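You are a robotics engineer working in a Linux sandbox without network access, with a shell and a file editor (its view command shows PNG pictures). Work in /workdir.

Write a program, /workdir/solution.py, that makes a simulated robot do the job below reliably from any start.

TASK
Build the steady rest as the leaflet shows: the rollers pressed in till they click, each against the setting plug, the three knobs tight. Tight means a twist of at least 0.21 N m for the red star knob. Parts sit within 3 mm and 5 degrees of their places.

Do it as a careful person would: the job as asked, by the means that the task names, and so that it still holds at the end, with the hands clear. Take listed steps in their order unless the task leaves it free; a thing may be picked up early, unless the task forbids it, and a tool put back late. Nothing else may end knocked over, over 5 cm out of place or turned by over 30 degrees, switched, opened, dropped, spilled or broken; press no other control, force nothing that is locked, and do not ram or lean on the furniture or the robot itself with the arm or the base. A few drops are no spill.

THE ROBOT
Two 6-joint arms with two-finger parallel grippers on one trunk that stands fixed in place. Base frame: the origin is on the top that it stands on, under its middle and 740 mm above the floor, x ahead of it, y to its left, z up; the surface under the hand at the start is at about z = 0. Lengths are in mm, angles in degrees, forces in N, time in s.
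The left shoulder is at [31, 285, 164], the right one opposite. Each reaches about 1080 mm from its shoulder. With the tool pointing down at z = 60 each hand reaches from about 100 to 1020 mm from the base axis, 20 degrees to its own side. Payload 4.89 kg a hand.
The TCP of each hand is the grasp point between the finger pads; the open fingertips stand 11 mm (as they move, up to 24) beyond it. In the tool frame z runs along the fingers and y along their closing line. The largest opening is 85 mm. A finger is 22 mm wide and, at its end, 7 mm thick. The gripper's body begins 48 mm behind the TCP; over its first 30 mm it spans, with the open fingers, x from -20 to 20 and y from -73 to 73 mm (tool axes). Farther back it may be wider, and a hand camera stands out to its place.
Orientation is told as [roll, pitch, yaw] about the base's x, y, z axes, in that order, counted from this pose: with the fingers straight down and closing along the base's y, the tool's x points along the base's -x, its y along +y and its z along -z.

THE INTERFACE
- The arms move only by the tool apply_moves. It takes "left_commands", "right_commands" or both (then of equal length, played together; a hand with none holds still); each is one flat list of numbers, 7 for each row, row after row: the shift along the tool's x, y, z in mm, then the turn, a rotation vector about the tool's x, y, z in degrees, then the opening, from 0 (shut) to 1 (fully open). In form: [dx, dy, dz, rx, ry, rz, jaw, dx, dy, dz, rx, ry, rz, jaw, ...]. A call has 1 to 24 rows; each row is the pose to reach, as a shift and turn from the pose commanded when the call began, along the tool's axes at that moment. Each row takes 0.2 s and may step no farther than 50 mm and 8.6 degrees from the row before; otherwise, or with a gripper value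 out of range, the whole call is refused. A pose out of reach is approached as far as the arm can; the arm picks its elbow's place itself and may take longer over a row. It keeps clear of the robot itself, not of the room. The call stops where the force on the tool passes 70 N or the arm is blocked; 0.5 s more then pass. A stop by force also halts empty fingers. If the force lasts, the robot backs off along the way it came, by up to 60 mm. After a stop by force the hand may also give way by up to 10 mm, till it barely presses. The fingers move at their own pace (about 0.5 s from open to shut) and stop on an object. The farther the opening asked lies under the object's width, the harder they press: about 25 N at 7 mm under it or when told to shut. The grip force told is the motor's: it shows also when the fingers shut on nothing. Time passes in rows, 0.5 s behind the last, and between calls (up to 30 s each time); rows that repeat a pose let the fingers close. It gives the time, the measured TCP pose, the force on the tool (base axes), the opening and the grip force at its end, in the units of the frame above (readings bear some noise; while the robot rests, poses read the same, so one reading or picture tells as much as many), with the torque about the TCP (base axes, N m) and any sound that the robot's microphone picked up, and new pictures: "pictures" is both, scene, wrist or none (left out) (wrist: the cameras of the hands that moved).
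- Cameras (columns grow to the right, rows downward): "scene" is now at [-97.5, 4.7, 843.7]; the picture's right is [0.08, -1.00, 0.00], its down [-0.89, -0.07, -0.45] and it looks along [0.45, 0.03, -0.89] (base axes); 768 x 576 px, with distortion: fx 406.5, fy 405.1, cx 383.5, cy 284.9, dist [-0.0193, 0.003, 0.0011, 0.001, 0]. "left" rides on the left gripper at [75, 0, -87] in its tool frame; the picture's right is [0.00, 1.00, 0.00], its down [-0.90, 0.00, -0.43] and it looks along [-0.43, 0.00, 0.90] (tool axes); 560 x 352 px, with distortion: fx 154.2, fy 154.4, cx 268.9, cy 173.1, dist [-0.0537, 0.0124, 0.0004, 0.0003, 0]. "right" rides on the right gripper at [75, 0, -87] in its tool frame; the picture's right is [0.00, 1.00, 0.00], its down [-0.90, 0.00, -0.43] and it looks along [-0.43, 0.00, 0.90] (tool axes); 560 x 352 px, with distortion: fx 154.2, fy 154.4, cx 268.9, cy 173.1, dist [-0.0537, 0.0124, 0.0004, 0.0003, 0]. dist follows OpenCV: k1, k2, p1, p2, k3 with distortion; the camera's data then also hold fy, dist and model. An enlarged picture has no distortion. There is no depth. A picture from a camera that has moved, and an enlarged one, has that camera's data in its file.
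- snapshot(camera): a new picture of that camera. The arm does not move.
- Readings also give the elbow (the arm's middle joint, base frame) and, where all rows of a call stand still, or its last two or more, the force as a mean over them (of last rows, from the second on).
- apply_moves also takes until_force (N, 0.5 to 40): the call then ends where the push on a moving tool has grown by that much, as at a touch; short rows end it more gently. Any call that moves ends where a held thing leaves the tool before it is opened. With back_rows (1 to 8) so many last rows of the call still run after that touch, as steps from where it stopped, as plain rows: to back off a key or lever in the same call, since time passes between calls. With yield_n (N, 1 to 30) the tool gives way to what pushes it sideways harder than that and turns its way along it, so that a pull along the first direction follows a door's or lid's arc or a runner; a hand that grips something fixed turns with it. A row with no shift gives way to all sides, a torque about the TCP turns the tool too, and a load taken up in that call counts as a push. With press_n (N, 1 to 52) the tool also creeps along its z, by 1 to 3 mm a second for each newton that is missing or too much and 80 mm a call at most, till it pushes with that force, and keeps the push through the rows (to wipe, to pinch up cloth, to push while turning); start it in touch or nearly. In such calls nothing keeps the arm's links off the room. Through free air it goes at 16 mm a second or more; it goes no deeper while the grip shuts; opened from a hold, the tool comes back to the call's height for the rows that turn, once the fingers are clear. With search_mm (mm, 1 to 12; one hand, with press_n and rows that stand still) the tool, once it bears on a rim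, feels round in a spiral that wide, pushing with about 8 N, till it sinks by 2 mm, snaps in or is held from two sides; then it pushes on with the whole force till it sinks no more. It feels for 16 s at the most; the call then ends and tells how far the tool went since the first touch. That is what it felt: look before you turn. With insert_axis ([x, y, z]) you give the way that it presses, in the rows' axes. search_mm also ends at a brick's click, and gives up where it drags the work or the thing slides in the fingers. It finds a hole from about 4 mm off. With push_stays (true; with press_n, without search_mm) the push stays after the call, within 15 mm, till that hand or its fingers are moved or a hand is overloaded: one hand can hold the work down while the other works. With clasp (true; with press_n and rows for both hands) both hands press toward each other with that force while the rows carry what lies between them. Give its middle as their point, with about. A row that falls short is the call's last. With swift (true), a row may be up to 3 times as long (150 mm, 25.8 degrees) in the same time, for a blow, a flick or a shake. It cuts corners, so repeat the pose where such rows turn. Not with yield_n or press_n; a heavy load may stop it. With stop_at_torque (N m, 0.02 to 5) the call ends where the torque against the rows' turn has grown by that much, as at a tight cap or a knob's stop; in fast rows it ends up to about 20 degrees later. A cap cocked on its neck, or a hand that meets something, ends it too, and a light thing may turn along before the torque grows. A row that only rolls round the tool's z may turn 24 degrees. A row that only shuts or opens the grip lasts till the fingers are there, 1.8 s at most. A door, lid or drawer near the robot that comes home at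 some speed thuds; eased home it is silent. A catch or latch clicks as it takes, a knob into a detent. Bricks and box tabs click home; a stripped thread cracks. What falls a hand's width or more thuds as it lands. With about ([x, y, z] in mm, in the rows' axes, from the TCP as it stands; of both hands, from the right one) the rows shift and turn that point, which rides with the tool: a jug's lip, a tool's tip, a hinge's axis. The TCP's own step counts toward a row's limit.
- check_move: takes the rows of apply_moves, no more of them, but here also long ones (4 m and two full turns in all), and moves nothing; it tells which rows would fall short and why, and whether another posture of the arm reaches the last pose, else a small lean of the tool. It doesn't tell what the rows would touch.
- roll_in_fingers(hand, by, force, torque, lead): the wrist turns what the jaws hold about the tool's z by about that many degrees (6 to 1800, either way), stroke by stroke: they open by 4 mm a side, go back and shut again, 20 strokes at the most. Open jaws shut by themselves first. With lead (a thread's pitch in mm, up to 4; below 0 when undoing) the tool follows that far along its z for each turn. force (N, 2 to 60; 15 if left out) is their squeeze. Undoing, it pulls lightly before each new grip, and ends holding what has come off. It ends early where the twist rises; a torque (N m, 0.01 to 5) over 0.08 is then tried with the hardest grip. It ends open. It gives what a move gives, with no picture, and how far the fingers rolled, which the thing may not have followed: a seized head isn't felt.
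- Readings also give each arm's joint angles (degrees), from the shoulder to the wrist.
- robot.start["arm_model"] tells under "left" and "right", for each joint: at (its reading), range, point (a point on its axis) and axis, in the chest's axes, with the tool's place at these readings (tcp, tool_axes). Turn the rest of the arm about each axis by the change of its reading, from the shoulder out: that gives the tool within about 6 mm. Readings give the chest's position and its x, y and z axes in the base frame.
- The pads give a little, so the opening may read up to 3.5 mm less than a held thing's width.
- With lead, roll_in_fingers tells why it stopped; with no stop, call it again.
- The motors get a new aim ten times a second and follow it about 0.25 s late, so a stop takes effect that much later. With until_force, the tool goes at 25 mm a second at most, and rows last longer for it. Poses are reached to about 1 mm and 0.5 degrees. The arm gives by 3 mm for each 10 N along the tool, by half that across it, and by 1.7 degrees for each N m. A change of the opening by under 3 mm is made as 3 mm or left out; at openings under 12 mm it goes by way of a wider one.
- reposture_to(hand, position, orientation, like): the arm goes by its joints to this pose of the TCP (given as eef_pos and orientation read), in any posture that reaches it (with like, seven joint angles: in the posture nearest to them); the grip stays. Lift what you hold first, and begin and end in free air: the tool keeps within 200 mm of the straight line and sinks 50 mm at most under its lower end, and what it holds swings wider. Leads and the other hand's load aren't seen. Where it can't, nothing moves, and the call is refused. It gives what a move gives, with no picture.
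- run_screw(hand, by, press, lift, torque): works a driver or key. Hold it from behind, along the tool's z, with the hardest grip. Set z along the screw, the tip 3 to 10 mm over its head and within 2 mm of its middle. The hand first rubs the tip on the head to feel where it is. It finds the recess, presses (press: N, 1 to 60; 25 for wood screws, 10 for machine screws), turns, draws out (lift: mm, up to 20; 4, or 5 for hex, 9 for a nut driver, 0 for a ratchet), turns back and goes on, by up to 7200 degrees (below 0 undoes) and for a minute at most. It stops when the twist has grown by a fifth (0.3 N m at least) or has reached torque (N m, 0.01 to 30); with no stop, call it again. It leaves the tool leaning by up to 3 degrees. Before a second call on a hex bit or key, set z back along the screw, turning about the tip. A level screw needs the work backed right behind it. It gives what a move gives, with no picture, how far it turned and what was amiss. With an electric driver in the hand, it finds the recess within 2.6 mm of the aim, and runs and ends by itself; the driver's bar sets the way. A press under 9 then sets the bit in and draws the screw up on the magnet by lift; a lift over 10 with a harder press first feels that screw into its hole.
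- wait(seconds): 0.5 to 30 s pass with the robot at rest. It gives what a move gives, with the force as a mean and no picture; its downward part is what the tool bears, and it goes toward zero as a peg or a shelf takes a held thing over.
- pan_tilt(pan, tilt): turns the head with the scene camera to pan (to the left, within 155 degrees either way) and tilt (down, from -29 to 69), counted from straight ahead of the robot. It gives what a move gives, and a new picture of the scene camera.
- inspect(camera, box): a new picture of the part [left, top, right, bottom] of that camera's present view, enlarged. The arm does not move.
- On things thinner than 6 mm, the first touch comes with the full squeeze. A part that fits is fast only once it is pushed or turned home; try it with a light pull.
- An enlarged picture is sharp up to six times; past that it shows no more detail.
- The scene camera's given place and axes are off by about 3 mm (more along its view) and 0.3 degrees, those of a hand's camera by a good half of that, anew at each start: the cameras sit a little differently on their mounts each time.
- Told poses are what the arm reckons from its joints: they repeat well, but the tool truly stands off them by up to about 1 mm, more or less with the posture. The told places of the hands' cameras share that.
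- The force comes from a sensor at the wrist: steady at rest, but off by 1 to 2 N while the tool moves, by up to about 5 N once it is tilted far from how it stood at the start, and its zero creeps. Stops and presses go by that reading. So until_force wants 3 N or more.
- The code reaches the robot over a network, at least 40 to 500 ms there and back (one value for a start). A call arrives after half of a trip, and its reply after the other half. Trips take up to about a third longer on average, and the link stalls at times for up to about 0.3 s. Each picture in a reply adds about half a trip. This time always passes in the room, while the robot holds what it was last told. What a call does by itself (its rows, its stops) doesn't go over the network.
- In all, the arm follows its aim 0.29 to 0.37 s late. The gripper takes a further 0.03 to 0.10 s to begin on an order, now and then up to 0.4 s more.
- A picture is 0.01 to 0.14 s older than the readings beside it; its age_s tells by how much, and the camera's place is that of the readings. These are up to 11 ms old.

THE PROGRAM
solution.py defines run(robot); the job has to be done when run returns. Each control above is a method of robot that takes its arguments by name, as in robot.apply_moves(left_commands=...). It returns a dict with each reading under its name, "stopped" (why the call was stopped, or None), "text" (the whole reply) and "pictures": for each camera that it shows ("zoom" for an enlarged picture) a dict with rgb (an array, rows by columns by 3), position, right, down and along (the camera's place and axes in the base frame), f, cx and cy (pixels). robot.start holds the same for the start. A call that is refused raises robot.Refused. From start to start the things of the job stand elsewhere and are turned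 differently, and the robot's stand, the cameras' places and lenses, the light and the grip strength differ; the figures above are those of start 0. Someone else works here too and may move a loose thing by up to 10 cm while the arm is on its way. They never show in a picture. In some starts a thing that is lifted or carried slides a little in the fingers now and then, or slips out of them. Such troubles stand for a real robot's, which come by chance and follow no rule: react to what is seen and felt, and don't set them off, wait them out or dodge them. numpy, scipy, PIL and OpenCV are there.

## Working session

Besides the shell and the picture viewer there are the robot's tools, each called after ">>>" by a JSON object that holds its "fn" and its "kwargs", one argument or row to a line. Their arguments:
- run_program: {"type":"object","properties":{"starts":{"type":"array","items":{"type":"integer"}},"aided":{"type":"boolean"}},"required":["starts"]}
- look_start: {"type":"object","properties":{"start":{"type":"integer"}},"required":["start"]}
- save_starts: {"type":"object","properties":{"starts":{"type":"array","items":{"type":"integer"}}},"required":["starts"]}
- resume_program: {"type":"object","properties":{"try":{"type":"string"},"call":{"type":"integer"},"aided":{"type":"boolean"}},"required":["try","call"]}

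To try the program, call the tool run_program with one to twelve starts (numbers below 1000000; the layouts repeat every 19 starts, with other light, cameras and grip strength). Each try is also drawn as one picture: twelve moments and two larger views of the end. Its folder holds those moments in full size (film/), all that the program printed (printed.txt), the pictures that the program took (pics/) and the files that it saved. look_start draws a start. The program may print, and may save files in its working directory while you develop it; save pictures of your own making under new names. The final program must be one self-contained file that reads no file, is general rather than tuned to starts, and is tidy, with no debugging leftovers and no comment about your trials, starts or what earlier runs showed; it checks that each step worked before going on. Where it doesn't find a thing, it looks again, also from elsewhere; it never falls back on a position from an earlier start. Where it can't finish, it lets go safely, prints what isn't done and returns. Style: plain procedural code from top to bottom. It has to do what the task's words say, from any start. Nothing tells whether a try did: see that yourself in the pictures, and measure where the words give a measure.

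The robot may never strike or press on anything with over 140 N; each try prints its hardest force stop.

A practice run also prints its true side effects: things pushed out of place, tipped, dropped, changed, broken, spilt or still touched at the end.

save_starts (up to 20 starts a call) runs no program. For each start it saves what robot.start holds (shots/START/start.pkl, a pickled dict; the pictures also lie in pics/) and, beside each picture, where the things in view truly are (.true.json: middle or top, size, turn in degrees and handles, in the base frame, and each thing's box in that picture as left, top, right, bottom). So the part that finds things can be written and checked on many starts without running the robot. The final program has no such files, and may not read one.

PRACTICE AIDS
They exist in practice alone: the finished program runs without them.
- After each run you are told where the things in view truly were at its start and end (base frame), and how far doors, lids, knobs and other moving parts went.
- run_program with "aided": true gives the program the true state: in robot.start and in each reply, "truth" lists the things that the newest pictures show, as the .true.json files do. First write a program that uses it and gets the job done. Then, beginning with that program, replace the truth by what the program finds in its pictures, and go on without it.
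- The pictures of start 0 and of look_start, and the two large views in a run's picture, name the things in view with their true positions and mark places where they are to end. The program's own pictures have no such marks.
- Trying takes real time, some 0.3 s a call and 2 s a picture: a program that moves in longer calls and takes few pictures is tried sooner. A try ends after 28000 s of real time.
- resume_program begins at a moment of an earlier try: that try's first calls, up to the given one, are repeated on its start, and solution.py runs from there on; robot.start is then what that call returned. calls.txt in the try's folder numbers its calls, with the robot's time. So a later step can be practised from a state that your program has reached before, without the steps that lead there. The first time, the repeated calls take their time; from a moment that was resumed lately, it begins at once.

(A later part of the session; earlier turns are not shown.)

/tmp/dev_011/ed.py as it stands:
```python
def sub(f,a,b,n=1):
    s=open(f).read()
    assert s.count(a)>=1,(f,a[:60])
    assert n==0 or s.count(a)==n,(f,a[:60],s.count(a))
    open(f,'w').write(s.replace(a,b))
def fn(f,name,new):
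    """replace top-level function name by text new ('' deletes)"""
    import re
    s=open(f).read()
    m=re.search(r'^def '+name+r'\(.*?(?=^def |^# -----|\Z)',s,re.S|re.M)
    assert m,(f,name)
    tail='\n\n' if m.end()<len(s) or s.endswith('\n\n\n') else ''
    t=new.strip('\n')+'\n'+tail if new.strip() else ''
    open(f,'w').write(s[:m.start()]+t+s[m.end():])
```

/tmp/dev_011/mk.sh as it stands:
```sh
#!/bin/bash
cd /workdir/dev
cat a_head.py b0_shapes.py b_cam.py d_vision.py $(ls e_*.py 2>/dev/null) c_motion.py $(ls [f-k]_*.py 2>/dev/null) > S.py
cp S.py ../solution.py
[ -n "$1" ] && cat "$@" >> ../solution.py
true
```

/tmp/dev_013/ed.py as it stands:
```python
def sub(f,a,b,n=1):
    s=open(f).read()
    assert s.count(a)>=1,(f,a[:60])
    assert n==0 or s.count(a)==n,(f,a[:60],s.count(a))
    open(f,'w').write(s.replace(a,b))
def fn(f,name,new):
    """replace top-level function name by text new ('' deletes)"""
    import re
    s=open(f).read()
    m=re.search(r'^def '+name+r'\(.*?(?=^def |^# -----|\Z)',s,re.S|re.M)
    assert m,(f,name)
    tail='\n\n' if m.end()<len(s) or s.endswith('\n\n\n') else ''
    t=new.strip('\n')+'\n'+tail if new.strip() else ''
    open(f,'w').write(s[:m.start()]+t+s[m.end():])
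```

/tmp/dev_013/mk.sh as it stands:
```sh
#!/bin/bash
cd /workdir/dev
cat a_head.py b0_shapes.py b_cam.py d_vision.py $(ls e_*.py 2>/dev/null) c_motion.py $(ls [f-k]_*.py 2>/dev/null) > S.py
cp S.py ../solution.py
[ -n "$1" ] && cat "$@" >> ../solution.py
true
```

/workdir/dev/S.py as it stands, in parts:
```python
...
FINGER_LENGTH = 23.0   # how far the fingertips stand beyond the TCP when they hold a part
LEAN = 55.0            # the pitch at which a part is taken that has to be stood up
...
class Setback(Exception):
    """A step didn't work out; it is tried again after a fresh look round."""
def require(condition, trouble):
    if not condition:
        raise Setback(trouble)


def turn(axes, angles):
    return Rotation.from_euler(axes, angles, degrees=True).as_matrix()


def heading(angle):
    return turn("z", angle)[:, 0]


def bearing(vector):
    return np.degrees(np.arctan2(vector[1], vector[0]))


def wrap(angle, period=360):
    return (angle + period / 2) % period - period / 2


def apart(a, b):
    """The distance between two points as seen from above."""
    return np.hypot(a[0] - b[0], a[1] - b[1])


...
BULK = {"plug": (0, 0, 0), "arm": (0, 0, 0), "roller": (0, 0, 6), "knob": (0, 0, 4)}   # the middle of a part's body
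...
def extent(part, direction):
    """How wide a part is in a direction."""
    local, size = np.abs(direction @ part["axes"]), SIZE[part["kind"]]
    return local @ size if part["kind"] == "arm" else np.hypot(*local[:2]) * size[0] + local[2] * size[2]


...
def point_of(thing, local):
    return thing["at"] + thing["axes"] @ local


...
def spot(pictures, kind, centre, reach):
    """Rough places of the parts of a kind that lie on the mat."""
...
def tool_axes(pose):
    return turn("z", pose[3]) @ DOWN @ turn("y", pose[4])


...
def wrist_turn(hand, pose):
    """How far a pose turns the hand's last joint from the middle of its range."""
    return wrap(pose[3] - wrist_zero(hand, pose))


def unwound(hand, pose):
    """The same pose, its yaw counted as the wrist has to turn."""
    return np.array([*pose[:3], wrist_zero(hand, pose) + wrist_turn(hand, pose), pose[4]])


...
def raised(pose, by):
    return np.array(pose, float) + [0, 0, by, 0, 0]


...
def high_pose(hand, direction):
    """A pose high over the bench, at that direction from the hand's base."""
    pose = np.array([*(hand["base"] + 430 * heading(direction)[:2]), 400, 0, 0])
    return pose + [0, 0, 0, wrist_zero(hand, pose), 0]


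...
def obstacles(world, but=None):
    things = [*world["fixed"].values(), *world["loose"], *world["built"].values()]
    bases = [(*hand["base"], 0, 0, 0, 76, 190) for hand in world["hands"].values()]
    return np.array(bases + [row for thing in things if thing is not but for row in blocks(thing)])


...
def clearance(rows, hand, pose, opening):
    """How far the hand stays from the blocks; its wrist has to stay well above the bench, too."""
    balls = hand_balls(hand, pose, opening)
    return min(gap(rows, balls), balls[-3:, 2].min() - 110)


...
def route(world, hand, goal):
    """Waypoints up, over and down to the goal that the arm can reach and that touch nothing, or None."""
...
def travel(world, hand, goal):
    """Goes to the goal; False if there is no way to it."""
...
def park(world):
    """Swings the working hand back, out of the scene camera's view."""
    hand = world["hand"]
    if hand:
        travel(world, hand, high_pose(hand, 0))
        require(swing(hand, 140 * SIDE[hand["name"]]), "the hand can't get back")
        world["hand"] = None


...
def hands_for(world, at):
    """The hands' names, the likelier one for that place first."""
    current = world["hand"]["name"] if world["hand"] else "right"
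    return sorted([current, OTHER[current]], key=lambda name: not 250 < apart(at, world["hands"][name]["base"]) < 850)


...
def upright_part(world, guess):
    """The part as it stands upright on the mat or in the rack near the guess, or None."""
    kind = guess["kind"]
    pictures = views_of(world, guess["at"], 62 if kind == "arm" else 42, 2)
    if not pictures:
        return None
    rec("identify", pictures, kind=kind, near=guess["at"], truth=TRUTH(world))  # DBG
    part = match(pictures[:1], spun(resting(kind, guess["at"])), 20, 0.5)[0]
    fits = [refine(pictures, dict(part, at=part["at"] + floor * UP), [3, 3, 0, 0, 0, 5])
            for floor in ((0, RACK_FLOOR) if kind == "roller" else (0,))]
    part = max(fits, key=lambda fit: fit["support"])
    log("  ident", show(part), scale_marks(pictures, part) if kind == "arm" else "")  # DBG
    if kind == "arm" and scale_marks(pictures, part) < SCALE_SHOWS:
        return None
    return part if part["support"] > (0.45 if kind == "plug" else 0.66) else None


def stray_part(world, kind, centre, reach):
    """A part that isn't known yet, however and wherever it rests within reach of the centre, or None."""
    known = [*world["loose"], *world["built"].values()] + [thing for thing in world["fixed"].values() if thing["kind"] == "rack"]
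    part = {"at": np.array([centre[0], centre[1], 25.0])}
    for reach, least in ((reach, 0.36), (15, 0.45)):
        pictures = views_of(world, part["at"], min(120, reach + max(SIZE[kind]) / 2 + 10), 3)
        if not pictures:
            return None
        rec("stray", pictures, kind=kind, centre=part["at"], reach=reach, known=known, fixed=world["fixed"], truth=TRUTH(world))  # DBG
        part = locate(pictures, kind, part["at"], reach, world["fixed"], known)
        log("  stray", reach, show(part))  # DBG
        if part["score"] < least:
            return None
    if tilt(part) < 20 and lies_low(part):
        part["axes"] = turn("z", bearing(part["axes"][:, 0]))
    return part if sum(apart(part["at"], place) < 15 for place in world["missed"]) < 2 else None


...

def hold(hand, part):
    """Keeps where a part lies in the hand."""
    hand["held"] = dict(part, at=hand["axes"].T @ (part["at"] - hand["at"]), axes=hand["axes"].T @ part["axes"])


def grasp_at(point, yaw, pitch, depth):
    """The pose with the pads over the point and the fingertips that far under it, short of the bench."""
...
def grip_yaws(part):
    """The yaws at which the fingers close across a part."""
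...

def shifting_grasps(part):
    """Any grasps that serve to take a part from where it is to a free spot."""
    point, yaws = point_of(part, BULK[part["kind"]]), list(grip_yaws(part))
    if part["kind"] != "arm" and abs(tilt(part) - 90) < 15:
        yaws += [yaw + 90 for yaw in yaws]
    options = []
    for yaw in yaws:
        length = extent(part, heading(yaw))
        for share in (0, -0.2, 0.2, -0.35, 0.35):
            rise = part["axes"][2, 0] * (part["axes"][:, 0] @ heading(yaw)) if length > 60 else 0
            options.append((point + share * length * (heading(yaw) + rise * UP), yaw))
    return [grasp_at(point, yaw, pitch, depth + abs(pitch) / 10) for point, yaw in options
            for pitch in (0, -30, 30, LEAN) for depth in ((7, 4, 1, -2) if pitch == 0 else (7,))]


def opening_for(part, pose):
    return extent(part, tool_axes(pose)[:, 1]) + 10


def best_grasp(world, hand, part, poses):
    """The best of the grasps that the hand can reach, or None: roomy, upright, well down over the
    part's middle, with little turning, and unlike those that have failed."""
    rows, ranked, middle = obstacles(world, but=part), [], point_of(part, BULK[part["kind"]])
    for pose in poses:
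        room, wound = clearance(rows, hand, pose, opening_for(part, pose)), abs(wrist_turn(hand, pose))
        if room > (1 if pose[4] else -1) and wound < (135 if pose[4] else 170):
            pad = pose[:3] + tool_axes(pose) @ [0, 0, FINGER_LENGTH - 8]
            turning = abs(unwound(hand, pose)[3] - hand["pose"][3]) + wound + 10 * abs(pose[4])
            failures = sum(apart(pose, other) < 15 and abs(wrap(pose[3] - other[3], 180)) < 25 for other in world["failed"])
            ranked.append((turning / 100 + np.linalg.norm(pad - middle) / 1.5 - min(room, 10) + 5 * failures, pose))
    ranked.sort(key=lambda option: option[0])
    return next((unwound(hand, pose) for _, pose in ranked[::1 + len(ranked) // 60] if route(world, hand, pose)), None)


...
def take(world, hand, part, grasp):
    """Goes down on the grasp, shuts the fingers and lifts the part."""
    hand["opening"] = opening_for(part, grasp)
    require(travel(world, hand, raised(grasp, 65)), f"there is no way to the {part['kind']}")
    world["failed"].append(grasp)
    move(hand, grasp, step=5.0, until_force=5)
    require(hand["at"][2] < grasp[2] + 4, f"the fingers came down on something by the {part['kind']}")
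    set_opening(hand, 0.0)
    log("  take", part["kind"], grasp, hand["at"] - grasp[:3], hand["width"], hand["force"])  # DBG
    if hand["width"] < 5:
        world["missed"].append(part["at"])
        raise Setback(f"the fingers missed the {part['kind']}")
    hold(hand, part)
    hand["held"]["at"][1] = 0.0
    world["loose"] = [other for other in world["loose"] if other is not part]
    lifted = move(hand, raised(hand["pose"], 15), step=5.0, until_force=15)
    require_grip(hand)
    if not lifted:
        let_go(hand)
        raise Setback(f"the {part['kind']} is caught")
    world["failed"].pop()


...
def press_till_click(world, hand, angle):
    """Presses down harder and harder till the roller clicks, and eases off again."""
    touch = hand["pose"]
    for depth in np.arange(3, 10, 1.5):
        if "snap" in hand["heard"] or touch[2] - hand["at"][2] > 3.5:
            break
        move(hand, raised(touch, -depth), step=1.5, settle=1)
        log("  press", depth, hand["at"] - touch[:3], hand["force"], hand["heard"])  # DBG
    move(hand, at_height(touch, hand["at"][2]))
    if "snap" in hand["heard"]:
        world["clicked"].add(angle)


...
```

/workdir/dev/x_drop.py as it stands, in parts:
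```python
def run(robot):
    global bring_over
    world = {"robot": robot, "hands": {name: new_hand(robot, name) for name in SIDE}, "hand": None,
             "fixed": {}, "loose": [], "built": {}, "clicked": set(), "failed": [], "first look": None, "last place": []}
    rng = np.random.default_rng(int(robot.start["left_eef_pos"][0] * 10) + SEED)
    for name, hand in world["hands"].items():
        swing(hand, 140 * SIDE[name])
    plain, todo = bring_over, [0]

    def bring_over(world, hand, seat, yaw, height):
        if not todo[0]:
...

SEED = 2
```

```bash
cd /workdir/dev && cat > p2.py <<'EOF'
from ed import *
sub('g_look.py','''        travel(world, hand, high_pose(hand, 0))
''','''        travel(world, hand, high_pose(hand, np.clip(bearing(hand["pose"][:2] - hand["base"]), -55, 55)))
''')
sub('g_look.py','["base"]) < 850)','["base"]) < 780)')
sub('g_look.py','''(0.45 if kind == "plug" else 0.66)''','0.45')
sub('g_look.py','''    known = [*world["loose"], *world["built"].values()] + [thing for thing in world["fixed"].values() if thing["kind"] == "rack"]
''','''    known = [*world["loose"], *world["built"].values()]
    if "rack" in world["fixed"] and kind in ("plug", "arm"):
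        known.append(world["fixed"]["rack"])
''')
sub('i_build.py','np.arange(3, 10, 1.5)','np.arange(3, 13, 1.5)')
fn('h_handle.py','shifting_grasps','''
def shifting_grasps(part):
    """Any grasps that serve to take a part from where it is to a free spot."""
    point, grasps = point_of(part, BULK[part["kind"]]), []
    lengthwise = part["kind"] == "arm" and abs(part["axes"][2, 0]) < 0.8
    for slant in range(0, 360, 15):
        if not lengthwise or abs(wrap(slant, 180)) <= 30:
            yaw = grip_yaws(part)[0] + slant
            along = part["axes"][:, 0] if lengthwise else heading(yaw)
            grasps += [grasp_at(point + share * extent(part, along) * along, yaw, pitch, depth + abs(pitch) / 10)
                       for share in (0, -0.2, 0.2, -0.35, 0.35) for pitch in (0, -30, 30, -LEAN, LEAN)
                       for depth in ((7, 4, 1, -2) if pitch == 0 else (7,))]
    return grasps
''')
fn('h_handle.py','best_grasp','''
def alike(pose, other):
    return apart(pose, other) < 15 and abs(wrap(pose[3] - other[3])) < 25


def best_grasp(world, hand, part, poses):
    """The best of the grasps that the hand can reach, or None: roomy, upright, square and well down
    over the part's middle, with little turning, and unlike those that have failed."""
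    rows, ranked, middle = obstacles(world, but=part), [], point_of(part, BULK[part["kind"]])
    for pose in poses:
        opening, wound = opening_for(part, pose), abs(wrist_turn(hand, pose))
        room = clearance(rows, hand, pose, opening)
        if room > (1 if pose[4] else -1) and wound < (135 if pose[4] else 170):
            pad = pose[:3] + tool_axes(pose) @ [0, 0, FINGER_LENGTH - 8]
            turning = abs(unwound(hand, pose)[3] - hand["pose"][3]) + wound + 10 * abs(pose[4])
            failures = sum(alike(pose, other) or alike(pose + [0, 0, 0, 180, 0], other) for other in world["failed"])
            cost = turning / 100 + np.linalg.norm(pad - middle) / 1.5 + opening / 6 - min(room, 10) + 5 * failures
            ranked.append((cost, pose))
    tried = []
    for _, pose in sorted(ranked, key=lambda option: option[0]):
        if not any(alike(pose, other) and pose[4] == other[4] for other in tried):
            if route(world, hand, pose):
                return unwound(hand, pose)
            tried.append(pose)
    return None
''')
sub('h_handle.py','''    require(travel(world, hand, raised(grasp, 65)), f"there is no way to the {part['kind']}")
    world["failed"].append(grasp)
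''','''    world["failed"].append(grasp)
    require(any(travel(world, hand, raised(grasp, by)) for by in (65, 40, 15)), f"the {part['kind']} is out of reach")
''')
sub('h_handle.py','''    hold(hand, part)
    hand["held"]["at"][1] = 0.0
''','''    slant = wrap(grasp[3] - grip_yaws(part)[0], 180) if part["kind"] == "arm" else 0
    hold(hand, dict(part, axes=turn("z", slant) @ part["axes"]))
    hand["held"]["at"][1] = 0.0
''')
EOF
python p2.py && sed -i 's/^SEED = 2/SEED = 3/' x_drop.py && ./mk.sh x_drop.py && python lint.py S.py | head -30
```

```text
unused top: []
long: [480, 537, 553, 1080, 1085, 1246, 1334, 1601]
```

```bash
cd /workdir/dev && python - <<'EOF'
from ed import *
sub('x_drop.py','''    global bring_over
''','''    global bring_over, roll_knob
    plain_roll, rolls = roll_knob, [0]

    def roll_knob(hand, by):
        result = plain_roll(hand, by)
        rolls[0] += 1
        if rolls[0] == 2:
            raise Setback("forced retighten")
        return result

''')
EOF
./mk.sh x_drop.py
```

```text
(no output)
```

>>> {"fn": "run_program", "kwargs": {
  "starts": [0,3,5,6,7,9,10,12,15,16,17,18],
  "aided": true
}}

```text
start 0: the program ran to its end; ended at 3253 s after 1764 calls; force stops 0; side effects: none; picture: runs/016_start0/film.png
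truly, at the start (base frame, mm): setting plug middle [169.0, -140.0, 26.0], turned -123.0 degrees; slotted arm middle [155.0, -50.0, 7.0], turned -14.0 degrees; slotted arm middle [367.0, 312.0, 7.0], turned 82.0 degrees; slotted arm middle [336.0, 226.0, 7.0], turned -169.0 degrees; bronze roller middle [399.0, -158.0, 12.0], turned -180.0 degrees; red star knob middle [281.0, -125.0, 12.0], turned -56.0 degrees; bronze roller middle [608.0, -177.0, 12.0], turned 46.0 degrees; red star knob middle [324.0, -205.0, 12.0], turned 5.0 degrees; bronze roller middle [417.0, -247.0, 12.0], turned 69.0 degrees; red star knob middle [311.0, -258.0, 12.0], turned -140.0 degrees; leaflet middle [649.0, 110.0, 133.0], turned -87.0 degrees; brass clamp collar middle [380.0, -660.0, 7.0], turned -90.0 degrees
truly, at the end (base frame, mm): setting plug middle [360.0, 40.0, 44.0], turned -103.0 degrees; slotted arm middle [294.0, 40.0, 39.0], turned -180.0 degrees; slotted arm middle [407.0, 147.0, 17.0], turned -29.0 degrees; slotted arm middle [394.0, 98.0, 39.0], turned 60.0 degrees; bronze roller middle [399.0, -158.0, 12.0], turned -180.0 degrees; red star knob middle [281.0, -125.0, 12.0], turned -56.0 degrees; bronze roller middle [608.0, -177.0, 12.0], turned 46.0 degrees; red star knob middle [324.0, -205.0, 12.0], turned 5.0 degrees; bronze roller middle [417.0, -247.0, 12.0], turned 69.0 degrees; red star knob middle [311.0, -258.0, 12.0], turned -140.0 degrees
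Setback: dropped.
Setback: dropped.
Setback: the arm can't be got at.
Setback: the arm can't be got at.
Setback: the arm can't be got at.
Setback: the arm can't be got at.
Setback: the arm can't be got at.
Setback: the arm can't be got at.

start 3: the program ran to its end; ended at 2674 s after 1318 calls; force stops 0; side effects: none; picture: runs/016_start3/film.png
truly, at the start (base frame, mm): setting plug middle [175.0, -278.0, 26.0], turned -91.0 degrees; slotted arm middle [229.0, 121.0, 7.0], turned -119.0 degrees; slotted arm middle [348.0, 158.0, 7.0], turned -38.0 degrees; slotted arm middle [123.0, 107.0, 7.0], turned -4.0 degrees; bronze roller middle [438.0, -232.0, 11.0], turned 131.0 degrees; red star knob middle [328.0, -228.0, 12.0], turned -48.0 degrees; bronze roller middle [508.0, -354.0, 12.0], turned -131.0 degrees; red star knob middle [234.0, -292.0, 12.0], turned 163.0 degrees; bronze roller middle [369.0, -398.0, 12.0], turned 143.0 degrees; red star knob middle [275.0, -448.0, 12.0], turned -73.0 degrees; centre cone middle [230.0, -760.0, 20.0], turned -90.0 degrees; brass clamp collar middle [330.0, -760.0, 7.0], turned -90.0 degrees; leaflet middle [598.0, -16.0, 133.0], turned -95.0 degrees; leaflet middle [599.0, -1000.0, 133.0], turned -90.0 degrees
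truly, at the end (base frame, mm): setting plug middle [310.0, -60.0, 44.0], turned -164.0 degrees; slotted arm middle [341.0, -6.0, 39.0], turned 59.0 degrees; slotted arm middle [248.0, -60.0, 39.0], turned 180.0 degrees; slotted arm middle [341.0, -113.0, 39.0], turned -60.0 degrees; bronze roller middle [323.0, -37.0, 47.0], turned 98.0 degrees; red star knob middle [230.0, -60.0, 58.0], turned -179.0 degrees; bronze roller middle [323.0, -82.0, 47.0], turned -7.0 degrees; red star knob middle [350.0, 9.0, 58.0], turned 168.0 degrees; bronze roller middle [284.0, -60.0, 47.0], turned 108.0 degrees; red star knob middle [350.0, -129.0, 58.0], turned -138.0 degrees
Setback: dropped.
Setback: dropped.
Setback: dropped.
Setback: dropped.
Setback: dropped.
Setback: dropped.
Setback: dropped.
Setback: dropped.
Setback: forced retighten.
Setback: dropped.

start 5: the program ran to its end; ended at 1732 s after 667 calls; force stops 0; side effects: none; picture: runs/016_start5/film.png
truly, at the start (base frame, mm): setting plug middle [135.0, -131.0, 26.0], turned 31.0 degrees; slotted arm middle [85.0, 52.0, 7.0], turned -111.0 degrees; slotted arm middle [252.0, 219.0, 7.0], turned -166.0 degrees; slotted arm middle [373.0, 292.0, 7.0], turned -35.0 degrees; bronze roller middle [413.0, -142.0, 12.0], turned -71.0 degrees; red star knob middle [266.0, -147.0, 12.0], turned 8.0 degrees; bronze roller middle [535.0, -162.0, 12.0], turned 90.0 degrees; red star knob middle [126.0, -227.0, 12.0], turned -177.0 degrees; bronze roller middle [497.0, -292.0, 12.0], turned 111.0 degrees; leaflet middle [552.0, 107.0, 133.0], turned -93.0 degrees
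truly, at the end (base frame, mm): setting plug middle [260.0, 40.0, 44.0], turned 6.0 degrees; slotted arm middle [291.0, 93.0, 39.0], turned 60.0 degrees; slotted arm middle [198.0, 40.0, 39.0], turned -180.0 degrees; slotted arm middle [291.0, -13.0, 39.0], turned -60.0 degrees; bronze roller middle [273.0, 62.0, 47.0], turned -42.0 degrees; red star knob middle [300.0, 109.0, 58.0], turned 31.0 degrees; bronze roller middle [234.0, 40.0, 47.0], turned 18.0 degrees; red star knob middle [180.0, 40.0, 58.0], turned 97.0 degrees; bronze roller middle [273.0, 18.0, 47.0], turned -130.0 degrees; red star knob middle [300.0, -29.0, 58.0], turned 40.0 degrees
Setback: dropped.
Setback: dropped.
Setback: dropped.
Setback: dropped.
Setback: dropped.
Setback: dropped.
Setback: dropped.
Setback: forced retighten.

start 6: the program ran to its end; ended at 2684 s after 1652 calls; force stops 0; side effects: none; picture: runs/016_start6/film.png
truly, at the start (base frame, mm): setting plug middle [263.0, 4.0, 26.0], turned 62.0 degrees; slotted arm middle [163.0, 222.0, 7.0], turned -133.0 degrees; bronze roller middle [432.0, 66.0, 12.0], turned 41.0 degrees; red star knob middle [326.0, -14.0, 12.0], turned -104.0 degrees; bronze roller middle [359.0, 38.0, 12.0], turned 166.0 degrees; red star knob middle [388.0, -36.0, 12.0], turned 44.0 degrees; bronze roller middle [577.0, -129.0, 12.0], turned 153.0 degrees; red star knob middle [315.0, -155.0, 12.0], turned -64.0 degrees; leaflet middle [636.0, 177.0, 133.0], turned -95.0 degrees
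truly, at the end (base frame, mm): setting plug middle [360.0, 190.0, 44.0], turned -148.0 degrees; slotted arm middle [296.0, 190.0, 39.0], turned -180.0 degrees; slotted arm middle [395.0, 251.0, 39.0], turned 59.0 degrees; slotted arm middle [392.0, 135.0, 39.0], turned -60.0 degrees; bronze roller middle [332.0, 190.0, 47.0], turned 172.0 degrees; red star knob middle [326.0, -14.0, 12.0], turned -104.0 degrees; bronze roller middle [377.0, 220.0, 47.0], turned -119.0 degrees; red star knob middle [388.0, -36.0, 12.0], turned 44.0 degrees; bronze roller middle [376.0, 165.0, 54.0], turned -134.0 degrees; red star knob middle [315.0, -155.0, 12.0], turned -64.0 degrees
Setback: dropped.
Setback: dropped.
Setback: dropped.
Setback: dropped.
Setback: the arm doesn't go over its stud.
Setback: the fingers missed the roller.
Setback: dropped.
Setback: dropped.
Setback: no loose roller is to be found.
Setback: no loose roller is to be found.
Setback: no loose roller is to be found.
Setback: row 1 steps farther than a row can; nothing moved.
Setback: row 1 steps farther than a row can; nothing moved.
Setback: row 1 steps farther than a row can; nothing moved.

start 7: the program ran to its end; ended at 4069 s after 2741 calls; force stops 0; side effects: none; picture: runs/016_start7/film.png
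truly, at the start (base frame, mm): setting plug middle [248.0, -152.0, 26.0], turned 60.0 degrees; slotted arm middle [376.0, 248.0, 7.0], turned 127.0 degrees; slotted arm middle [64.0, 91.0, 7.0], turned -94.0 degrees; slotted arm middle [272.0, 339.0, 7.0], turned -68.0 degrees; bronze roller middle [296.0, -193.0, 12.0], turned 98.0 degrees; red star knob middle [305.0, -122.0, 12.0], turned 82.0 degrees; bronze roller middle [350.0, -225.0, 16.0], turned -90.0 degrees; red star knob middle [188.0, -255.0, 12.0], turned 10.0 degrees; bronze roller middle [319.0, -283.0, 12.0], turned -170.0 degrees; red star knob middle [352.0, -371.0, 12.0], turned -137.0 degrees; leaflet middle [559.0, 40.0, 133.0], turned -90.0 degrees; leaflet middle [549.0, -900.0, 133.0], turned -90.0 degrees; brass clamp collar middle [280.0, -660.0, 7.0], turned -90.0 degrees; centre cone middle [180.0, -660.0, 20.0], turned -90.0 degrees
truly, at the end (base frame, mm): setting plug middle [260.0, 40.0, 44.0], turned 102.0 degrees; slotted arm middle [193.0, 40.0, 39.0], turned 180.0 degrees; slotted arm middle [295.0, 100.0, 39.0], turned 60.0 degrees; slotted arm middle [293.0, -16.0, 39.0], turned -60.0 degrees; bronze roller middle [293.0, 85.0, 55.0], turned -119.0 degrees; red star knob middle [306.0, -138.0, 12.0], turned 67.0 degrees; bronze roller middle [277.0, 69.0, 47.0], turned 152.0 degrees; red star knob middle [188.0, -255.0, 12.0], turned 10.0 degrees; bronze roller middle [229.0, 40.0, 47.0], turned -89.0 degrees; red star knob middle [352.0, -371.0, 12.0], turned -137.0 degrees
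Setback: dropped.
Setback: dropped.
Setback: dropped.
Setback: dropped.
Setback: the roller doesn't go into its hole.
Setback: the roller doesn't go into its hole.
Setback: the roller doesn't go into its hole.
Setback: dropped.
Setback: no loose roller is to be found.
Setback: no loose roller is to be found.
Setback: no loose roller is to be found.
Setback: no loose roller is to be found.
Setback: no loose roller is to be found.
Setback: no loose roller is to be found.
Setback: no loose roller is to be found.

start 9: the program ran to its end; ended at 3555 s after 1561 calls; force stops 0; side effects: none; picture: runs/016_start9/film.png
truly, at the start (base frame, mm): setting plug middle [162.0, -99.0, 26.0], turned 40.0 degrees; slotted arm middle [198.0, 52.0, 7.0], turned -97.0 degrees; slotted arm middle [187.0, 320.0, 7.0], turned 73.0 degrees; slotted arm middle [398.0, 313.0, 7.0], turned 56.0 degrees; bronze roller middle [541.0, -270.0, 12.0], turned 142.0 degrees; red star knob middle [297.0, -218.0, 12.0], turned -83.0 degrees; bronze roller middle [490.0, -267.0, 12.0], turned -153.0 degrees; red star knob middle [357.0, -189.0, 12.0], turned 164.0 degrees; bronze roller middle [561.0, -372.0, 12.0], turned 152.0 degrees; red star knob middle [232.0, -307.0, 12.0], turned 173.0 degrees; leaflet middle [650.0, 17.0, 133.0], turned -91.0 degrees; brass clamp collar middle [380.0, -710.0, 7.0], turned -90.0 degrees
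truly, at the end (base frame, mm): setting plug middle [360.0, -10.0, 44.0], turned 3.0 degrees; slotted arm middle [392.0, 45.0, 39.0], turned 60.0 degrees; slotted arm middle [294.0, -10.0, 39.0], turned -180.0 degrees; slotted arm middle [404.0, 124.0, 7.0], turned -2.0 degrees; bronze roller middle [541.0, -270.0, 12.0], turned 142.0 degrees; red star knob middle [297.0, -218.0, 12.0], turned -83.0 degrees; bronze roller middle [490.0, -267.0, 12.0], turned -153.0 degrees; red star knob middle [357.0, -189.0, 12.0], turned 164.0 degrees; bronze roller middle [561.0, -372.0, 12.0], turned 152.0 degrees; red star knob middle [232.0, -307.0, 12.0], turned 173.0 degrees
Setback: dropped.
Setback: dropped.
Setback: dropped.
Setback: the arm can't be got at.
Setback: the arm can't be got at.
Setback: the arm can't be got at.
Setback: the arm can't be got at.
Setback: the arm can't be got at.
Setback: the arm can't be got at.
Setback: the arm can't be got at.

start 10: the program ran to its end; ended at 1614 s after 658 calls; force stops 0; side effects: none; picture: runs/016_start10/film.png
truly, at the start (base frame, mm): setting plug middle [160.0, -94.0, 26.0], turned -140.0 degrees; slotted arm middle [53.0, 157.0, 7.0], turned 102.0 degrees; slotted arm middle [168.0, 290.0, 7.0], turned -160.0 degrees; slotted arm middle [322.0, 312.0, 7.0], turned -91.0 degrees; bronze roller middle [422.0, -74.0, 12.0], turned -93.0 degrees; red star knob middle [229.0, -62.0, 12.0], turned -43.0 degrees; bronze roller middle [419.0, -170.0, 12.0], turned -168.0 degrees; red star knob middle [205.0, -207.0, 12.0], turned 160.0 degrees; bronze roller middle [550.0, -217.0, 12.0], turned -156.0 degrees; red star knob middle [277.0, -296.0, 12.0], turned 80.0 degrees; leaflet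 middle [517.0, 174.0, 133.0], turned -93.0 degrees
truly, at the end (base frame, mm): setting plug middle [260.0, 90.0, 44.0], turned -146.0 degrees; slotted arm middle [291.0, 144.0, 39.0], turned 60.0 degrees; slotted arm middle [198.0, 90.0, 39.0], turned 180.0 degrees; slotted arm middle [291.0, 37.0, 39.0], turned -60.0 degrees; bronze roller middle [273.0, 113.0, 47.0], turned -82.0 degrees; red star knob middle [300.0, 159.0, 58.0], turned -65.0 degrees; bronze roller middle [234.0, 90.0, 47.0], turned 165.0 degrees; red star knob middle [180.0, 90.0, 58.0], turned -178.0 degrees; bronze roller middle [273.0, 68.0, 47.0], turned -85.0 degrees; red star knob middle [300.0, 21.0, 58.0], turned 112.0 degrees
Setback: dropped.
Setback: dropped.
Setback: dropped.
Setback: the roller doesn't go into its hole.
Setback: dropped.
Setback: dropped.
Setback: forced retighten.
Setback: dropped.

start 12: the program ran to its end; ended at 2888 s after 1342 calls; force stops 0; side effects: none; picture: runs/016_start12/film.png
truly, at the start (base frame, mm): setting plug middle [323.0, -141.0, 26.0], turned -96.0 degrees; slotted arm middle [175.0, 143.0, 7.0], turned 159.0 degrees; slotted arm middle [465.0, 160.0, 7.0], turned -46.0 degrees; slotted arm middle [304.0, 159.0, 7.0], turned -152.0 degrees; bronze roller middle [444.0, -145.0, 12.0], turned 153.0 degrees; red star knob middle [375.0, -211.0, 12.0], turned -114.0 degrees; bronze roller middle [523.0, -196.0, 12.0], turned 81.0 degrees; red star knob middle [291.0, -228.0, 12.0], turned -11.0 degrees; bronze roller middle [450.0, -325.0, 16.0], turned -90.0 degrees; red star knob middle [354.0, -394.0, 12.0], turned -112.0 degrees; leaflet middle [658.0, 6.0, 133.0], turned -92.0 degrees
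truly, at the end (base frame, mm): setting plug middle [360.0, -10.0, 44.0], turned -82.0 degrees; slotted arm middle [391.0, -63.0, 39.0], turned -60.0 degrees; slotted arm middle [298.0, -10.0, 39.0], turned 180.0 degrees; slotted arm middle [391.0, 43.0, 39.0], turned 60.0 degrees; bronze roller middle [373.0, 12.0, 47.0], turned 118.0 degrees; red star knob middle [400.0, 59.0, 58.0], turned -123.0 degrees; bronze roller middle [334.0, -11.0, 47.0], turned 77.0 degrees; red star knob middle [280.0, -10.0, 58.0], turned 18.0 degrees; bronze roller middle [373.0, -32.0, 47.0], turned 100.0 degrees; red star knob middle [400.0, -79.0, 58.0], turned -58.0 degrees
Setback: dropped.
Setback: dropped.
Setback: dropped.
Setback: dropped.
Setback: dropped.
Setback: dropped.
Setback: the roller slipped out of the fingers.
Setback: the roller slipped out of the fingers.
Setback: dropped.
Setback: the roller slipped out of the fingers.
Setback: dropped.
Setback: dropped.
Setback: forced retighten.
Setback: dropped.

start 15: the program ran to its end; ended at 1037 s after 593 calls; force stops 0; side effects: none; picture: runs/016_start15/film.png
truly, at the start (base frame, mm): setting plug middle [290.0, 12.0, 26.0], turned -42.0 degrees; slotted arm middle [174.0, 189.0, 7.0], turned -64.0 degrees; slotted arm middle [466.0, 384.0, 7.0], turned -53.0 degrees; bronze roller middle [507.0, -68.0, 12.0], turned 171.0 degrees; red star knob middle [384.0, -16.0, 12.0], turned -69.0 degrees; bronze roller middle [409.0, -81.0, 11.0], turned -90.0 degrees; red star knob middle [188.0, 1.0, 12.0], turned 105.0 degrees; bronze roller middle [441.0, -231.0, 12.0], turned 112.0 degrees; red star knob middle [326.0, -77.0, 12.0], turned -85.0 degrees; leaflet middle [668.0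, 150.0, 133.0], turned -90.0 degrees; brass clamp collar middle [380.0, -510.0, 7.0], turned -90.0 degrees; centre cone middle [280.0, -510.0, 20.0], turned -90.0 degrees
truly, at the end (base frame, mm): setting plug middle [360.0, 190.0, 44.0], turned -49.0 degrees; slotted arm middle [170.0, 352.0, 7.0], turned 62.0 degrees; slotted arm middle [392.0, 246.0, 39.0], turned 60.0 degrees; slotted arm middle [295.0, 190.0, 39.0], turned 180.0 degrees; bronze roller middle [507.0, -68.0, 12.0], turned 171.0 degrees; red star knob middle [384.0, -16.0, 12.0], turned -69.0 degrees; bronze roller middle [409.0, -81.0, 11.0], turned -90.0 degrees; red star knob middle [188.0, 1.0, 12.0], turned 105.0 degrees; bronze roller middle [441.0, -231.0, 12.0], turned 112.0 degrees; red star knob middle [326.0, -77.0, 12.0], turned -85.0 degrees
Setback: dropped.
Setback: dropped.
Setback: the fingers came down on something by the arm.
Setback: the fingers came down on something by the arm.
Setback: the fingers came down on something by the arm.
Setback: the fingers came down on something by the arm.
Setback: the fingers came down on something by the arm.
Setback: the fingers came down on something by the arm.
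Setback: the fingers came down on something by the arm.

start 16: the program ran to its end; ended at 1536 s after 694 calls; force stops 0; side effects: none; picture: runs/016_start16/film.png
truly, at the start (base frame, mm): setting plug middle [67.0, -113.0, 26.0], turned -69.0 degrees; slotted arm middle [135.0, 153.0, 7.0], turned -123.0 degrees; slotted arm middle [31.0, 223.0, 7.0], turned 18.0 degrees; slotted arm middle [248.0, 211.0, 7.0], turned -50.0 degrees; bronze roller middle [400.0, -152.0, 12.0], turned 174.0 degrees; red star knob middle [164.0, -220.0, 12.0], turned 1.0 degrees; bronze roller middle [288.0, -196.0, 12.0], turned 0.0 degrees; red star knob middle [221.0, -292.0, 12.0], turned -104.0 degrees; bronze roller middle [309.0, -301.0, 12.0], turned 47.0 degrees; red star knob middle [81.0, -281.0, 12.0], turned -121.0 degrees; leaflet middle [559.0, -10.0, 133.0], turned -90.0 degrees; brass clamp collar middle [280.0, -710.0, 7.0], turned -90.0 degrees
truly, at the end (base frame, mm): setting plug middle [260.0, -10.0, 44.0], turned -95.0 degrees; slotted arm middle [291.0, 44.0, 39.0], turned 59.0 degrees; slotted arm middle [291.0, -63.0, 39.0], turned -60.0 degrees; slotted arm middle [198.0, -10.0, 39.0], turned 179.0 degrees; bronze roller middle [234.0, -11.0, 47.0], turned -61.0 degrees; red star knob middle [300.0, 59.0, 58.0], turned 94.0 degrees; bronze roller middle [272.0, 13.0, 47.0], turned 28.0 degrees; red star knob middle [180.0, -10.0, 58.0], turned -97.0 degrees; bronze roller middle [272.0, -32.0, 47.0], turned 105.0 degrees; red star knob middle [300.0, -79.0, 58.0], turned -88.0 degrees
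Setback: dropped.
Setback: dropped.
Setback: dropped.
Setback: dropped.
Setback: dropped.
Setback: forced retighten.

start 17: the program ran to its end; ended at 2483 s after 1231 calls; force stops 0; side effects: none; picture: runs/016_start17/film.png
truly, at the start (base frame, mm): setting plug middle [218.0, -320.0, 26.0], turned 151.0 degrees; slotted arm middle [148.0, -13.0, 7.0], turned -151.0 degrees; slotted arm middle [112.0, 102.0, 7.0], turned -127.0 degrees; slotted arm middle [367.0, 214.0, 7.0], turned 131.0 degrees; bronze roller middle [537.0, -275.0, 12.0], turned 40.0 degrees; red star knob middle [257.0, -262.0, 12.0], turned 83.0 degrees; bronze roller middle [466.0, -271.0, 12.0], turned -93.0 degrees; red star knob middle [332.0, -275.0, 12.0], turned 44.0 degrees; bronze roller middle [378.0, -479.0, 12.0], turned 7.0 degrees; red star knob middle [327.0, -411.0, 12.0], turned 104.0 degrees; leaflet middle [561.0, -1.0, 133.0], turned -86.0 degrees
truly, at the end (base frame, mm): setting plug middle [310.0, -60.0, 44.0], turned -147.0 degrees; slotted arm middle [341.0, -7.0, 39.0], turned 61.0 degrees; slotted arm middle [248.0, -60.0, 39.0], turned 180.0 degrees; slotted arm middle [341.0, -113.0, 39.0], turned -60.0 degrees; bronze roller middle [284.0, -60.0, 47.0], turned 164.0 degrees; red star knob middle [350.0, 9.0, 58.0], turned 84.0 degrees; bronze roller middle [323.0, -38.0, 47.0], turned -17.0 degrees; red star knob middle [350.0, -129.0, 58.0], turned -159.0 degrees; bronze roller middle [323.0, -82.0, 47.0], turned -32.0 degrees; red star knob middle [230.0, -60.0, 58.0], turned -98.0 degrees
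Setback: dropped.
Setback: dropped.
Setback: dropped.
Setback: the fingers missed the arm.
Setback: dropped.
Setback: dropped.
Setback: dropped.
Setback: the roller slipped out of the fingers.
Setback: dropped.
Setback: dropped.
Setback: forced retighten.

start 18: the program ran to its end; ended at 1664 s after 768 calls; force stops 0; side effects: none; picture: runs/016_start18/film.png
truly, at the start (base frame, mm): setting plug middle [183.0, -141.0, 26.0], turned -23.0 degrees; slotted arm middle [80.0, 147.0, 7.0], turned -138.0 degrees; slotted arm middle [406.0, 257.0, 7.0], turned 111.0 degrees; slotted arm middle [366.0, 416.0, 7.0], turned -66.0 degrees; bronze roller middle [302.0, -17.0, 12.0], turned -92.0 degrees; red star knob middle [138.0, -26.0, 12.0], turned -90.0 degrees; bronze roller middle [271.0, -106.0, 12.0], turned 121.0 degrees; red star knob middle [94.0, 37.0, 12.0], turned 97.0 degrees; bronze roller middle [255.0, -176.0, 12.0], turned -46.0 degrees; red star knob middle [101.0, -154.0, 12.0], turned 55.0 degrees; leaflet middle [559.0, 140.0, 133.0], turned -90.0 degrees
truly, at the end (base frame, mm): setting plug middle [260.0, 140.0, 44.0], turned -46.0 degrees; slotted arm middle [291.0, 193.0, 39.0], turned 61.0 degrees; slotted arm middle [198.0, 140.0, 39.0], turned -179.0 degrees; slotted arm middle [291.0, 86.0, 39.0], turned -60.0 degrees; bronze roller middle [273.0, 162.0, 47.0], turned -84.0 degrees; red star knob middle [180.0, 140.0, 58.0], turned -42.0 degrees; bronze roller middle [234.0, 141.0, 47.0], turned 76.0 degrees; red star knob middle [300.0, 209.0, 58.0], turned 9.0 degrees; bronze roller middle [273.0, 117.0, 47.0], turned 43.0 degrees; red star knob middle [300.0, 71.0, 58.0], turned 48.0 degrees
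Setback: dropped.
Setback: dropped.
Setback: dropped.
Setback: dropped.
Setback: dropped.
Setback: dropped.
Setback: forced retighten.
Setback: dropped.
```

```bash
cd /workdir/dev; grep -v "no route" ../runs/016_start15/log.txt | grep -v "^[a-z]" | tail -22 | cut -c1-200; echo; grep -v "no route" ../runs/016_start0/log.txt | grep -n "no grasp" -B6 | head -12 | cut -c1-250;  grep -c "no route" ../runs/016_start0/log.txt; grep "no route" ../runs/016_start0/log.txt | tail -5 | cut -c1-250; echo; grep -v "no route" ../runs/016_start9/log.txt | grep -n "no grasp" -B6 | head -12 | cut -c1-250; grep "no route" ../runs/016_start9/log.txt | tail -5 | cut -c1-250
```

```text
776 STEP set_arm 300
804   seat arm[385.6, 142.9, 39.0]y-60.2t0.0s0.15u0.14 [-12.42, -1.63, 0.0] | dz 1.21 tilt 1.46 u 0.15
813   ident arm[171.3, 352.3, 7.0]y61.8t0.0s0.55u0.76 0.27000001072883606
848   ! reach er_force: 0.0
848 SETBACK the fingers came down on something by the arm
851   ! reach _force: 0.1
862 survey ['frame[360.7, 197.1, 32.0]y0.3t0.0s0.46u0.31', 'leaflet[576.7, 156.1, 0.0]y0.0t0.0s0.86u0.00', 'rack[451.6, -67.5, 7.5]y0.1t0.0s0.81u0.80', 'arm[170.0, 358.8, 7.0]y64.0t0.0s0.69u0.00', 'ro
862 changes [[339.0, 226.0], [248.0, 199.0], [420.0, 185.0], [414.0, 222.0], [428.0, 302.0]]
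862 STEP set_arm 300
891   seat arm[392.2, 136.5, 39.0]y-60.1t0.0s0.15u0.14 [-3.65, 0.87, 0.0] | dz -1.39 tilt 1.33 u 0.16
900   ident arm[171.4, 352.4, 7.0]y61.8t0.0s0.55u0.75 0.25999999046325684
934   ! reach er_force: 0.3
934 SETBACK the fingers came down on something by the arm
951 survey ['frame[360.7, 197.1, 32.0]y0.3t0.0s0.46u0.31', 'leaflet[576.7, 156.0, 0.0]y0.0t0.0s0.86u0.00', 'rack[451.6, -67.5, 7.5]y0.2t0.0s0.81u0.79', 'arm[170.0, 358.8, 7.0]y64.0t0.0s0.69u0.00', 'ro
951 changes [[340.0, 226.0], [248.0, 200.0], [414.0, 222.0], [420.0, 186.0], [428.0, 302.0]]
951 STEP set_arm 300
980   seat arm[385.7, 143.6, 39.0]y-60.7t0.0s0.15u0.15 [-13.03, -1.22, 0.0] | dz 0.94 tilt 1.2 u 0.16
989   ident arm[171.3, 352.4, 7.0]y61.8t0.0s0.55u0.75 0.27000001072883606
1023   ! reach force: 0.1
1023 SETBACK the fingers came down on something by the arm
1023 GAVE UP arm 3
1025   ! reach _force: 0.1

43-362 SETBACK dropped
44-375 survey ['frame[366.3, 42.9, 32.0]y0.0t0.0s0.47u0.63', 'leaflet[564.3, 113.0, 0.0]y3.0t0.0s0.83u0.00', 'rack[456.3, -222.1, 7.5]y0.1t0.0s0.79u0.39', 'arm[419.6, 152.4, 7.0]y-28.0t0.0s0.53u0.00', 'roller[404.9, -155.4, 12.0]y0.0t0.0s0.00u0.00', 
45-375 changes [[329.0, 61.0], [415.0, 64.0], [376.0, 94.0], [426.0, 29.0], [334.0, 24.0], [252.0, 48.0]]
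46-375 STEP set_arm 300
47-403   seat arm[385.8, -7.5, 39.0]y-60.0t0.0s0.18u0.24 [-12.45, -1.59, 0.0] | dz -1.71 tilt 1.3 u 0.3
48-410   ident arm[405.2, 149.4, 7.0]y-29.0t0.0s0.48u0.49 0.27000001072883606
49:448   no grasp arm[405.2, 149.4, 7.0]y-29.0t0.0s0.48u0.49
50-457   ident arm[406.6, 147.4, 7.0]y-28.2t0.0s0.47u0.31 0.3700000047683716
51-472   stray 40 arm[407.4, 147.0, 17.4]y-28.8t2.3s0.74u0.00
52-487   stray 15 arm[407.3, 146.9, 17.0]y-29.0t1.5s0.76u0.00
53:514   no grasp arm[407.3, 146.9, 17.0]y-29.0t1.5s0.76u0.00
54-522   ident arm[407.0, 148.3, 7.0]y-28.3t0.0s0.45u0.34 0.5899999737739563
0

56-568 SETBACK dropped
57-582 survey ['frame[348.5, -9.4, 32.0]y-0.1t0.0s0.50u0.55', 'leaflet[542.5, 18.2, 0.0]y-1.0t0.0s0.80u0.00', 'rack[436.8, -269.5, 7.5]y-0.1t0.0s0.81u0.43', 'arm[178.4, 314.4, 7.0]y72.0t0.0s0.73u0.00', 'arm[392.0, 122.4, 7.0]y0.0t0.0s0.72u0.00', 'rol
58-582 changes [[365.0, 33.0]]
59-582 STEP set_arm 180
60-606   seat arm[306.0, -9.4, 39.0]y179.7t0.0s0.17u0.14 [-12.59, -0.72, 0.0] | dz 1.46 tilt 1.13 u 0.14
61-613   ident arm[403.7, 124.3, 7.0]y-1.5t0.0s0.71u0.82 0.38999998569488525
62:649   no grasp arm[403.7, 124.3, 7.0]y-1.5t0.0s0.71u0.82
--
65-679   held arm [-0.3, -0.19, 0.0] 0.0 0.91 | [-1.07, -0.12, 0.95] -0.53 0.92
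66-692   insert arm [0.61, 0.08, 24.6] [0.41, 0.18, 0.3] [-0.3, 0.5, -1.2]
67-700   seat arm[293.2, -10.0, 39.0]y-179.9t0.0s0.92u0.88 [0.22, -0.14, 0.0] | dz -0.66 tilt 0.48 u 0.91
68-700 DONE arm 2
451   no route [189.5, 139.72, 70.45, 4.87, 54.9] [161.21, 173.97, 42.1, 6.71, -34.93] 2 right hand would fall short: row 2, 3 (row 2: the arm would meet the robot's body; short by 2.0 mm and 4.0 degrees; no clear posture reaches the last pose from 
```

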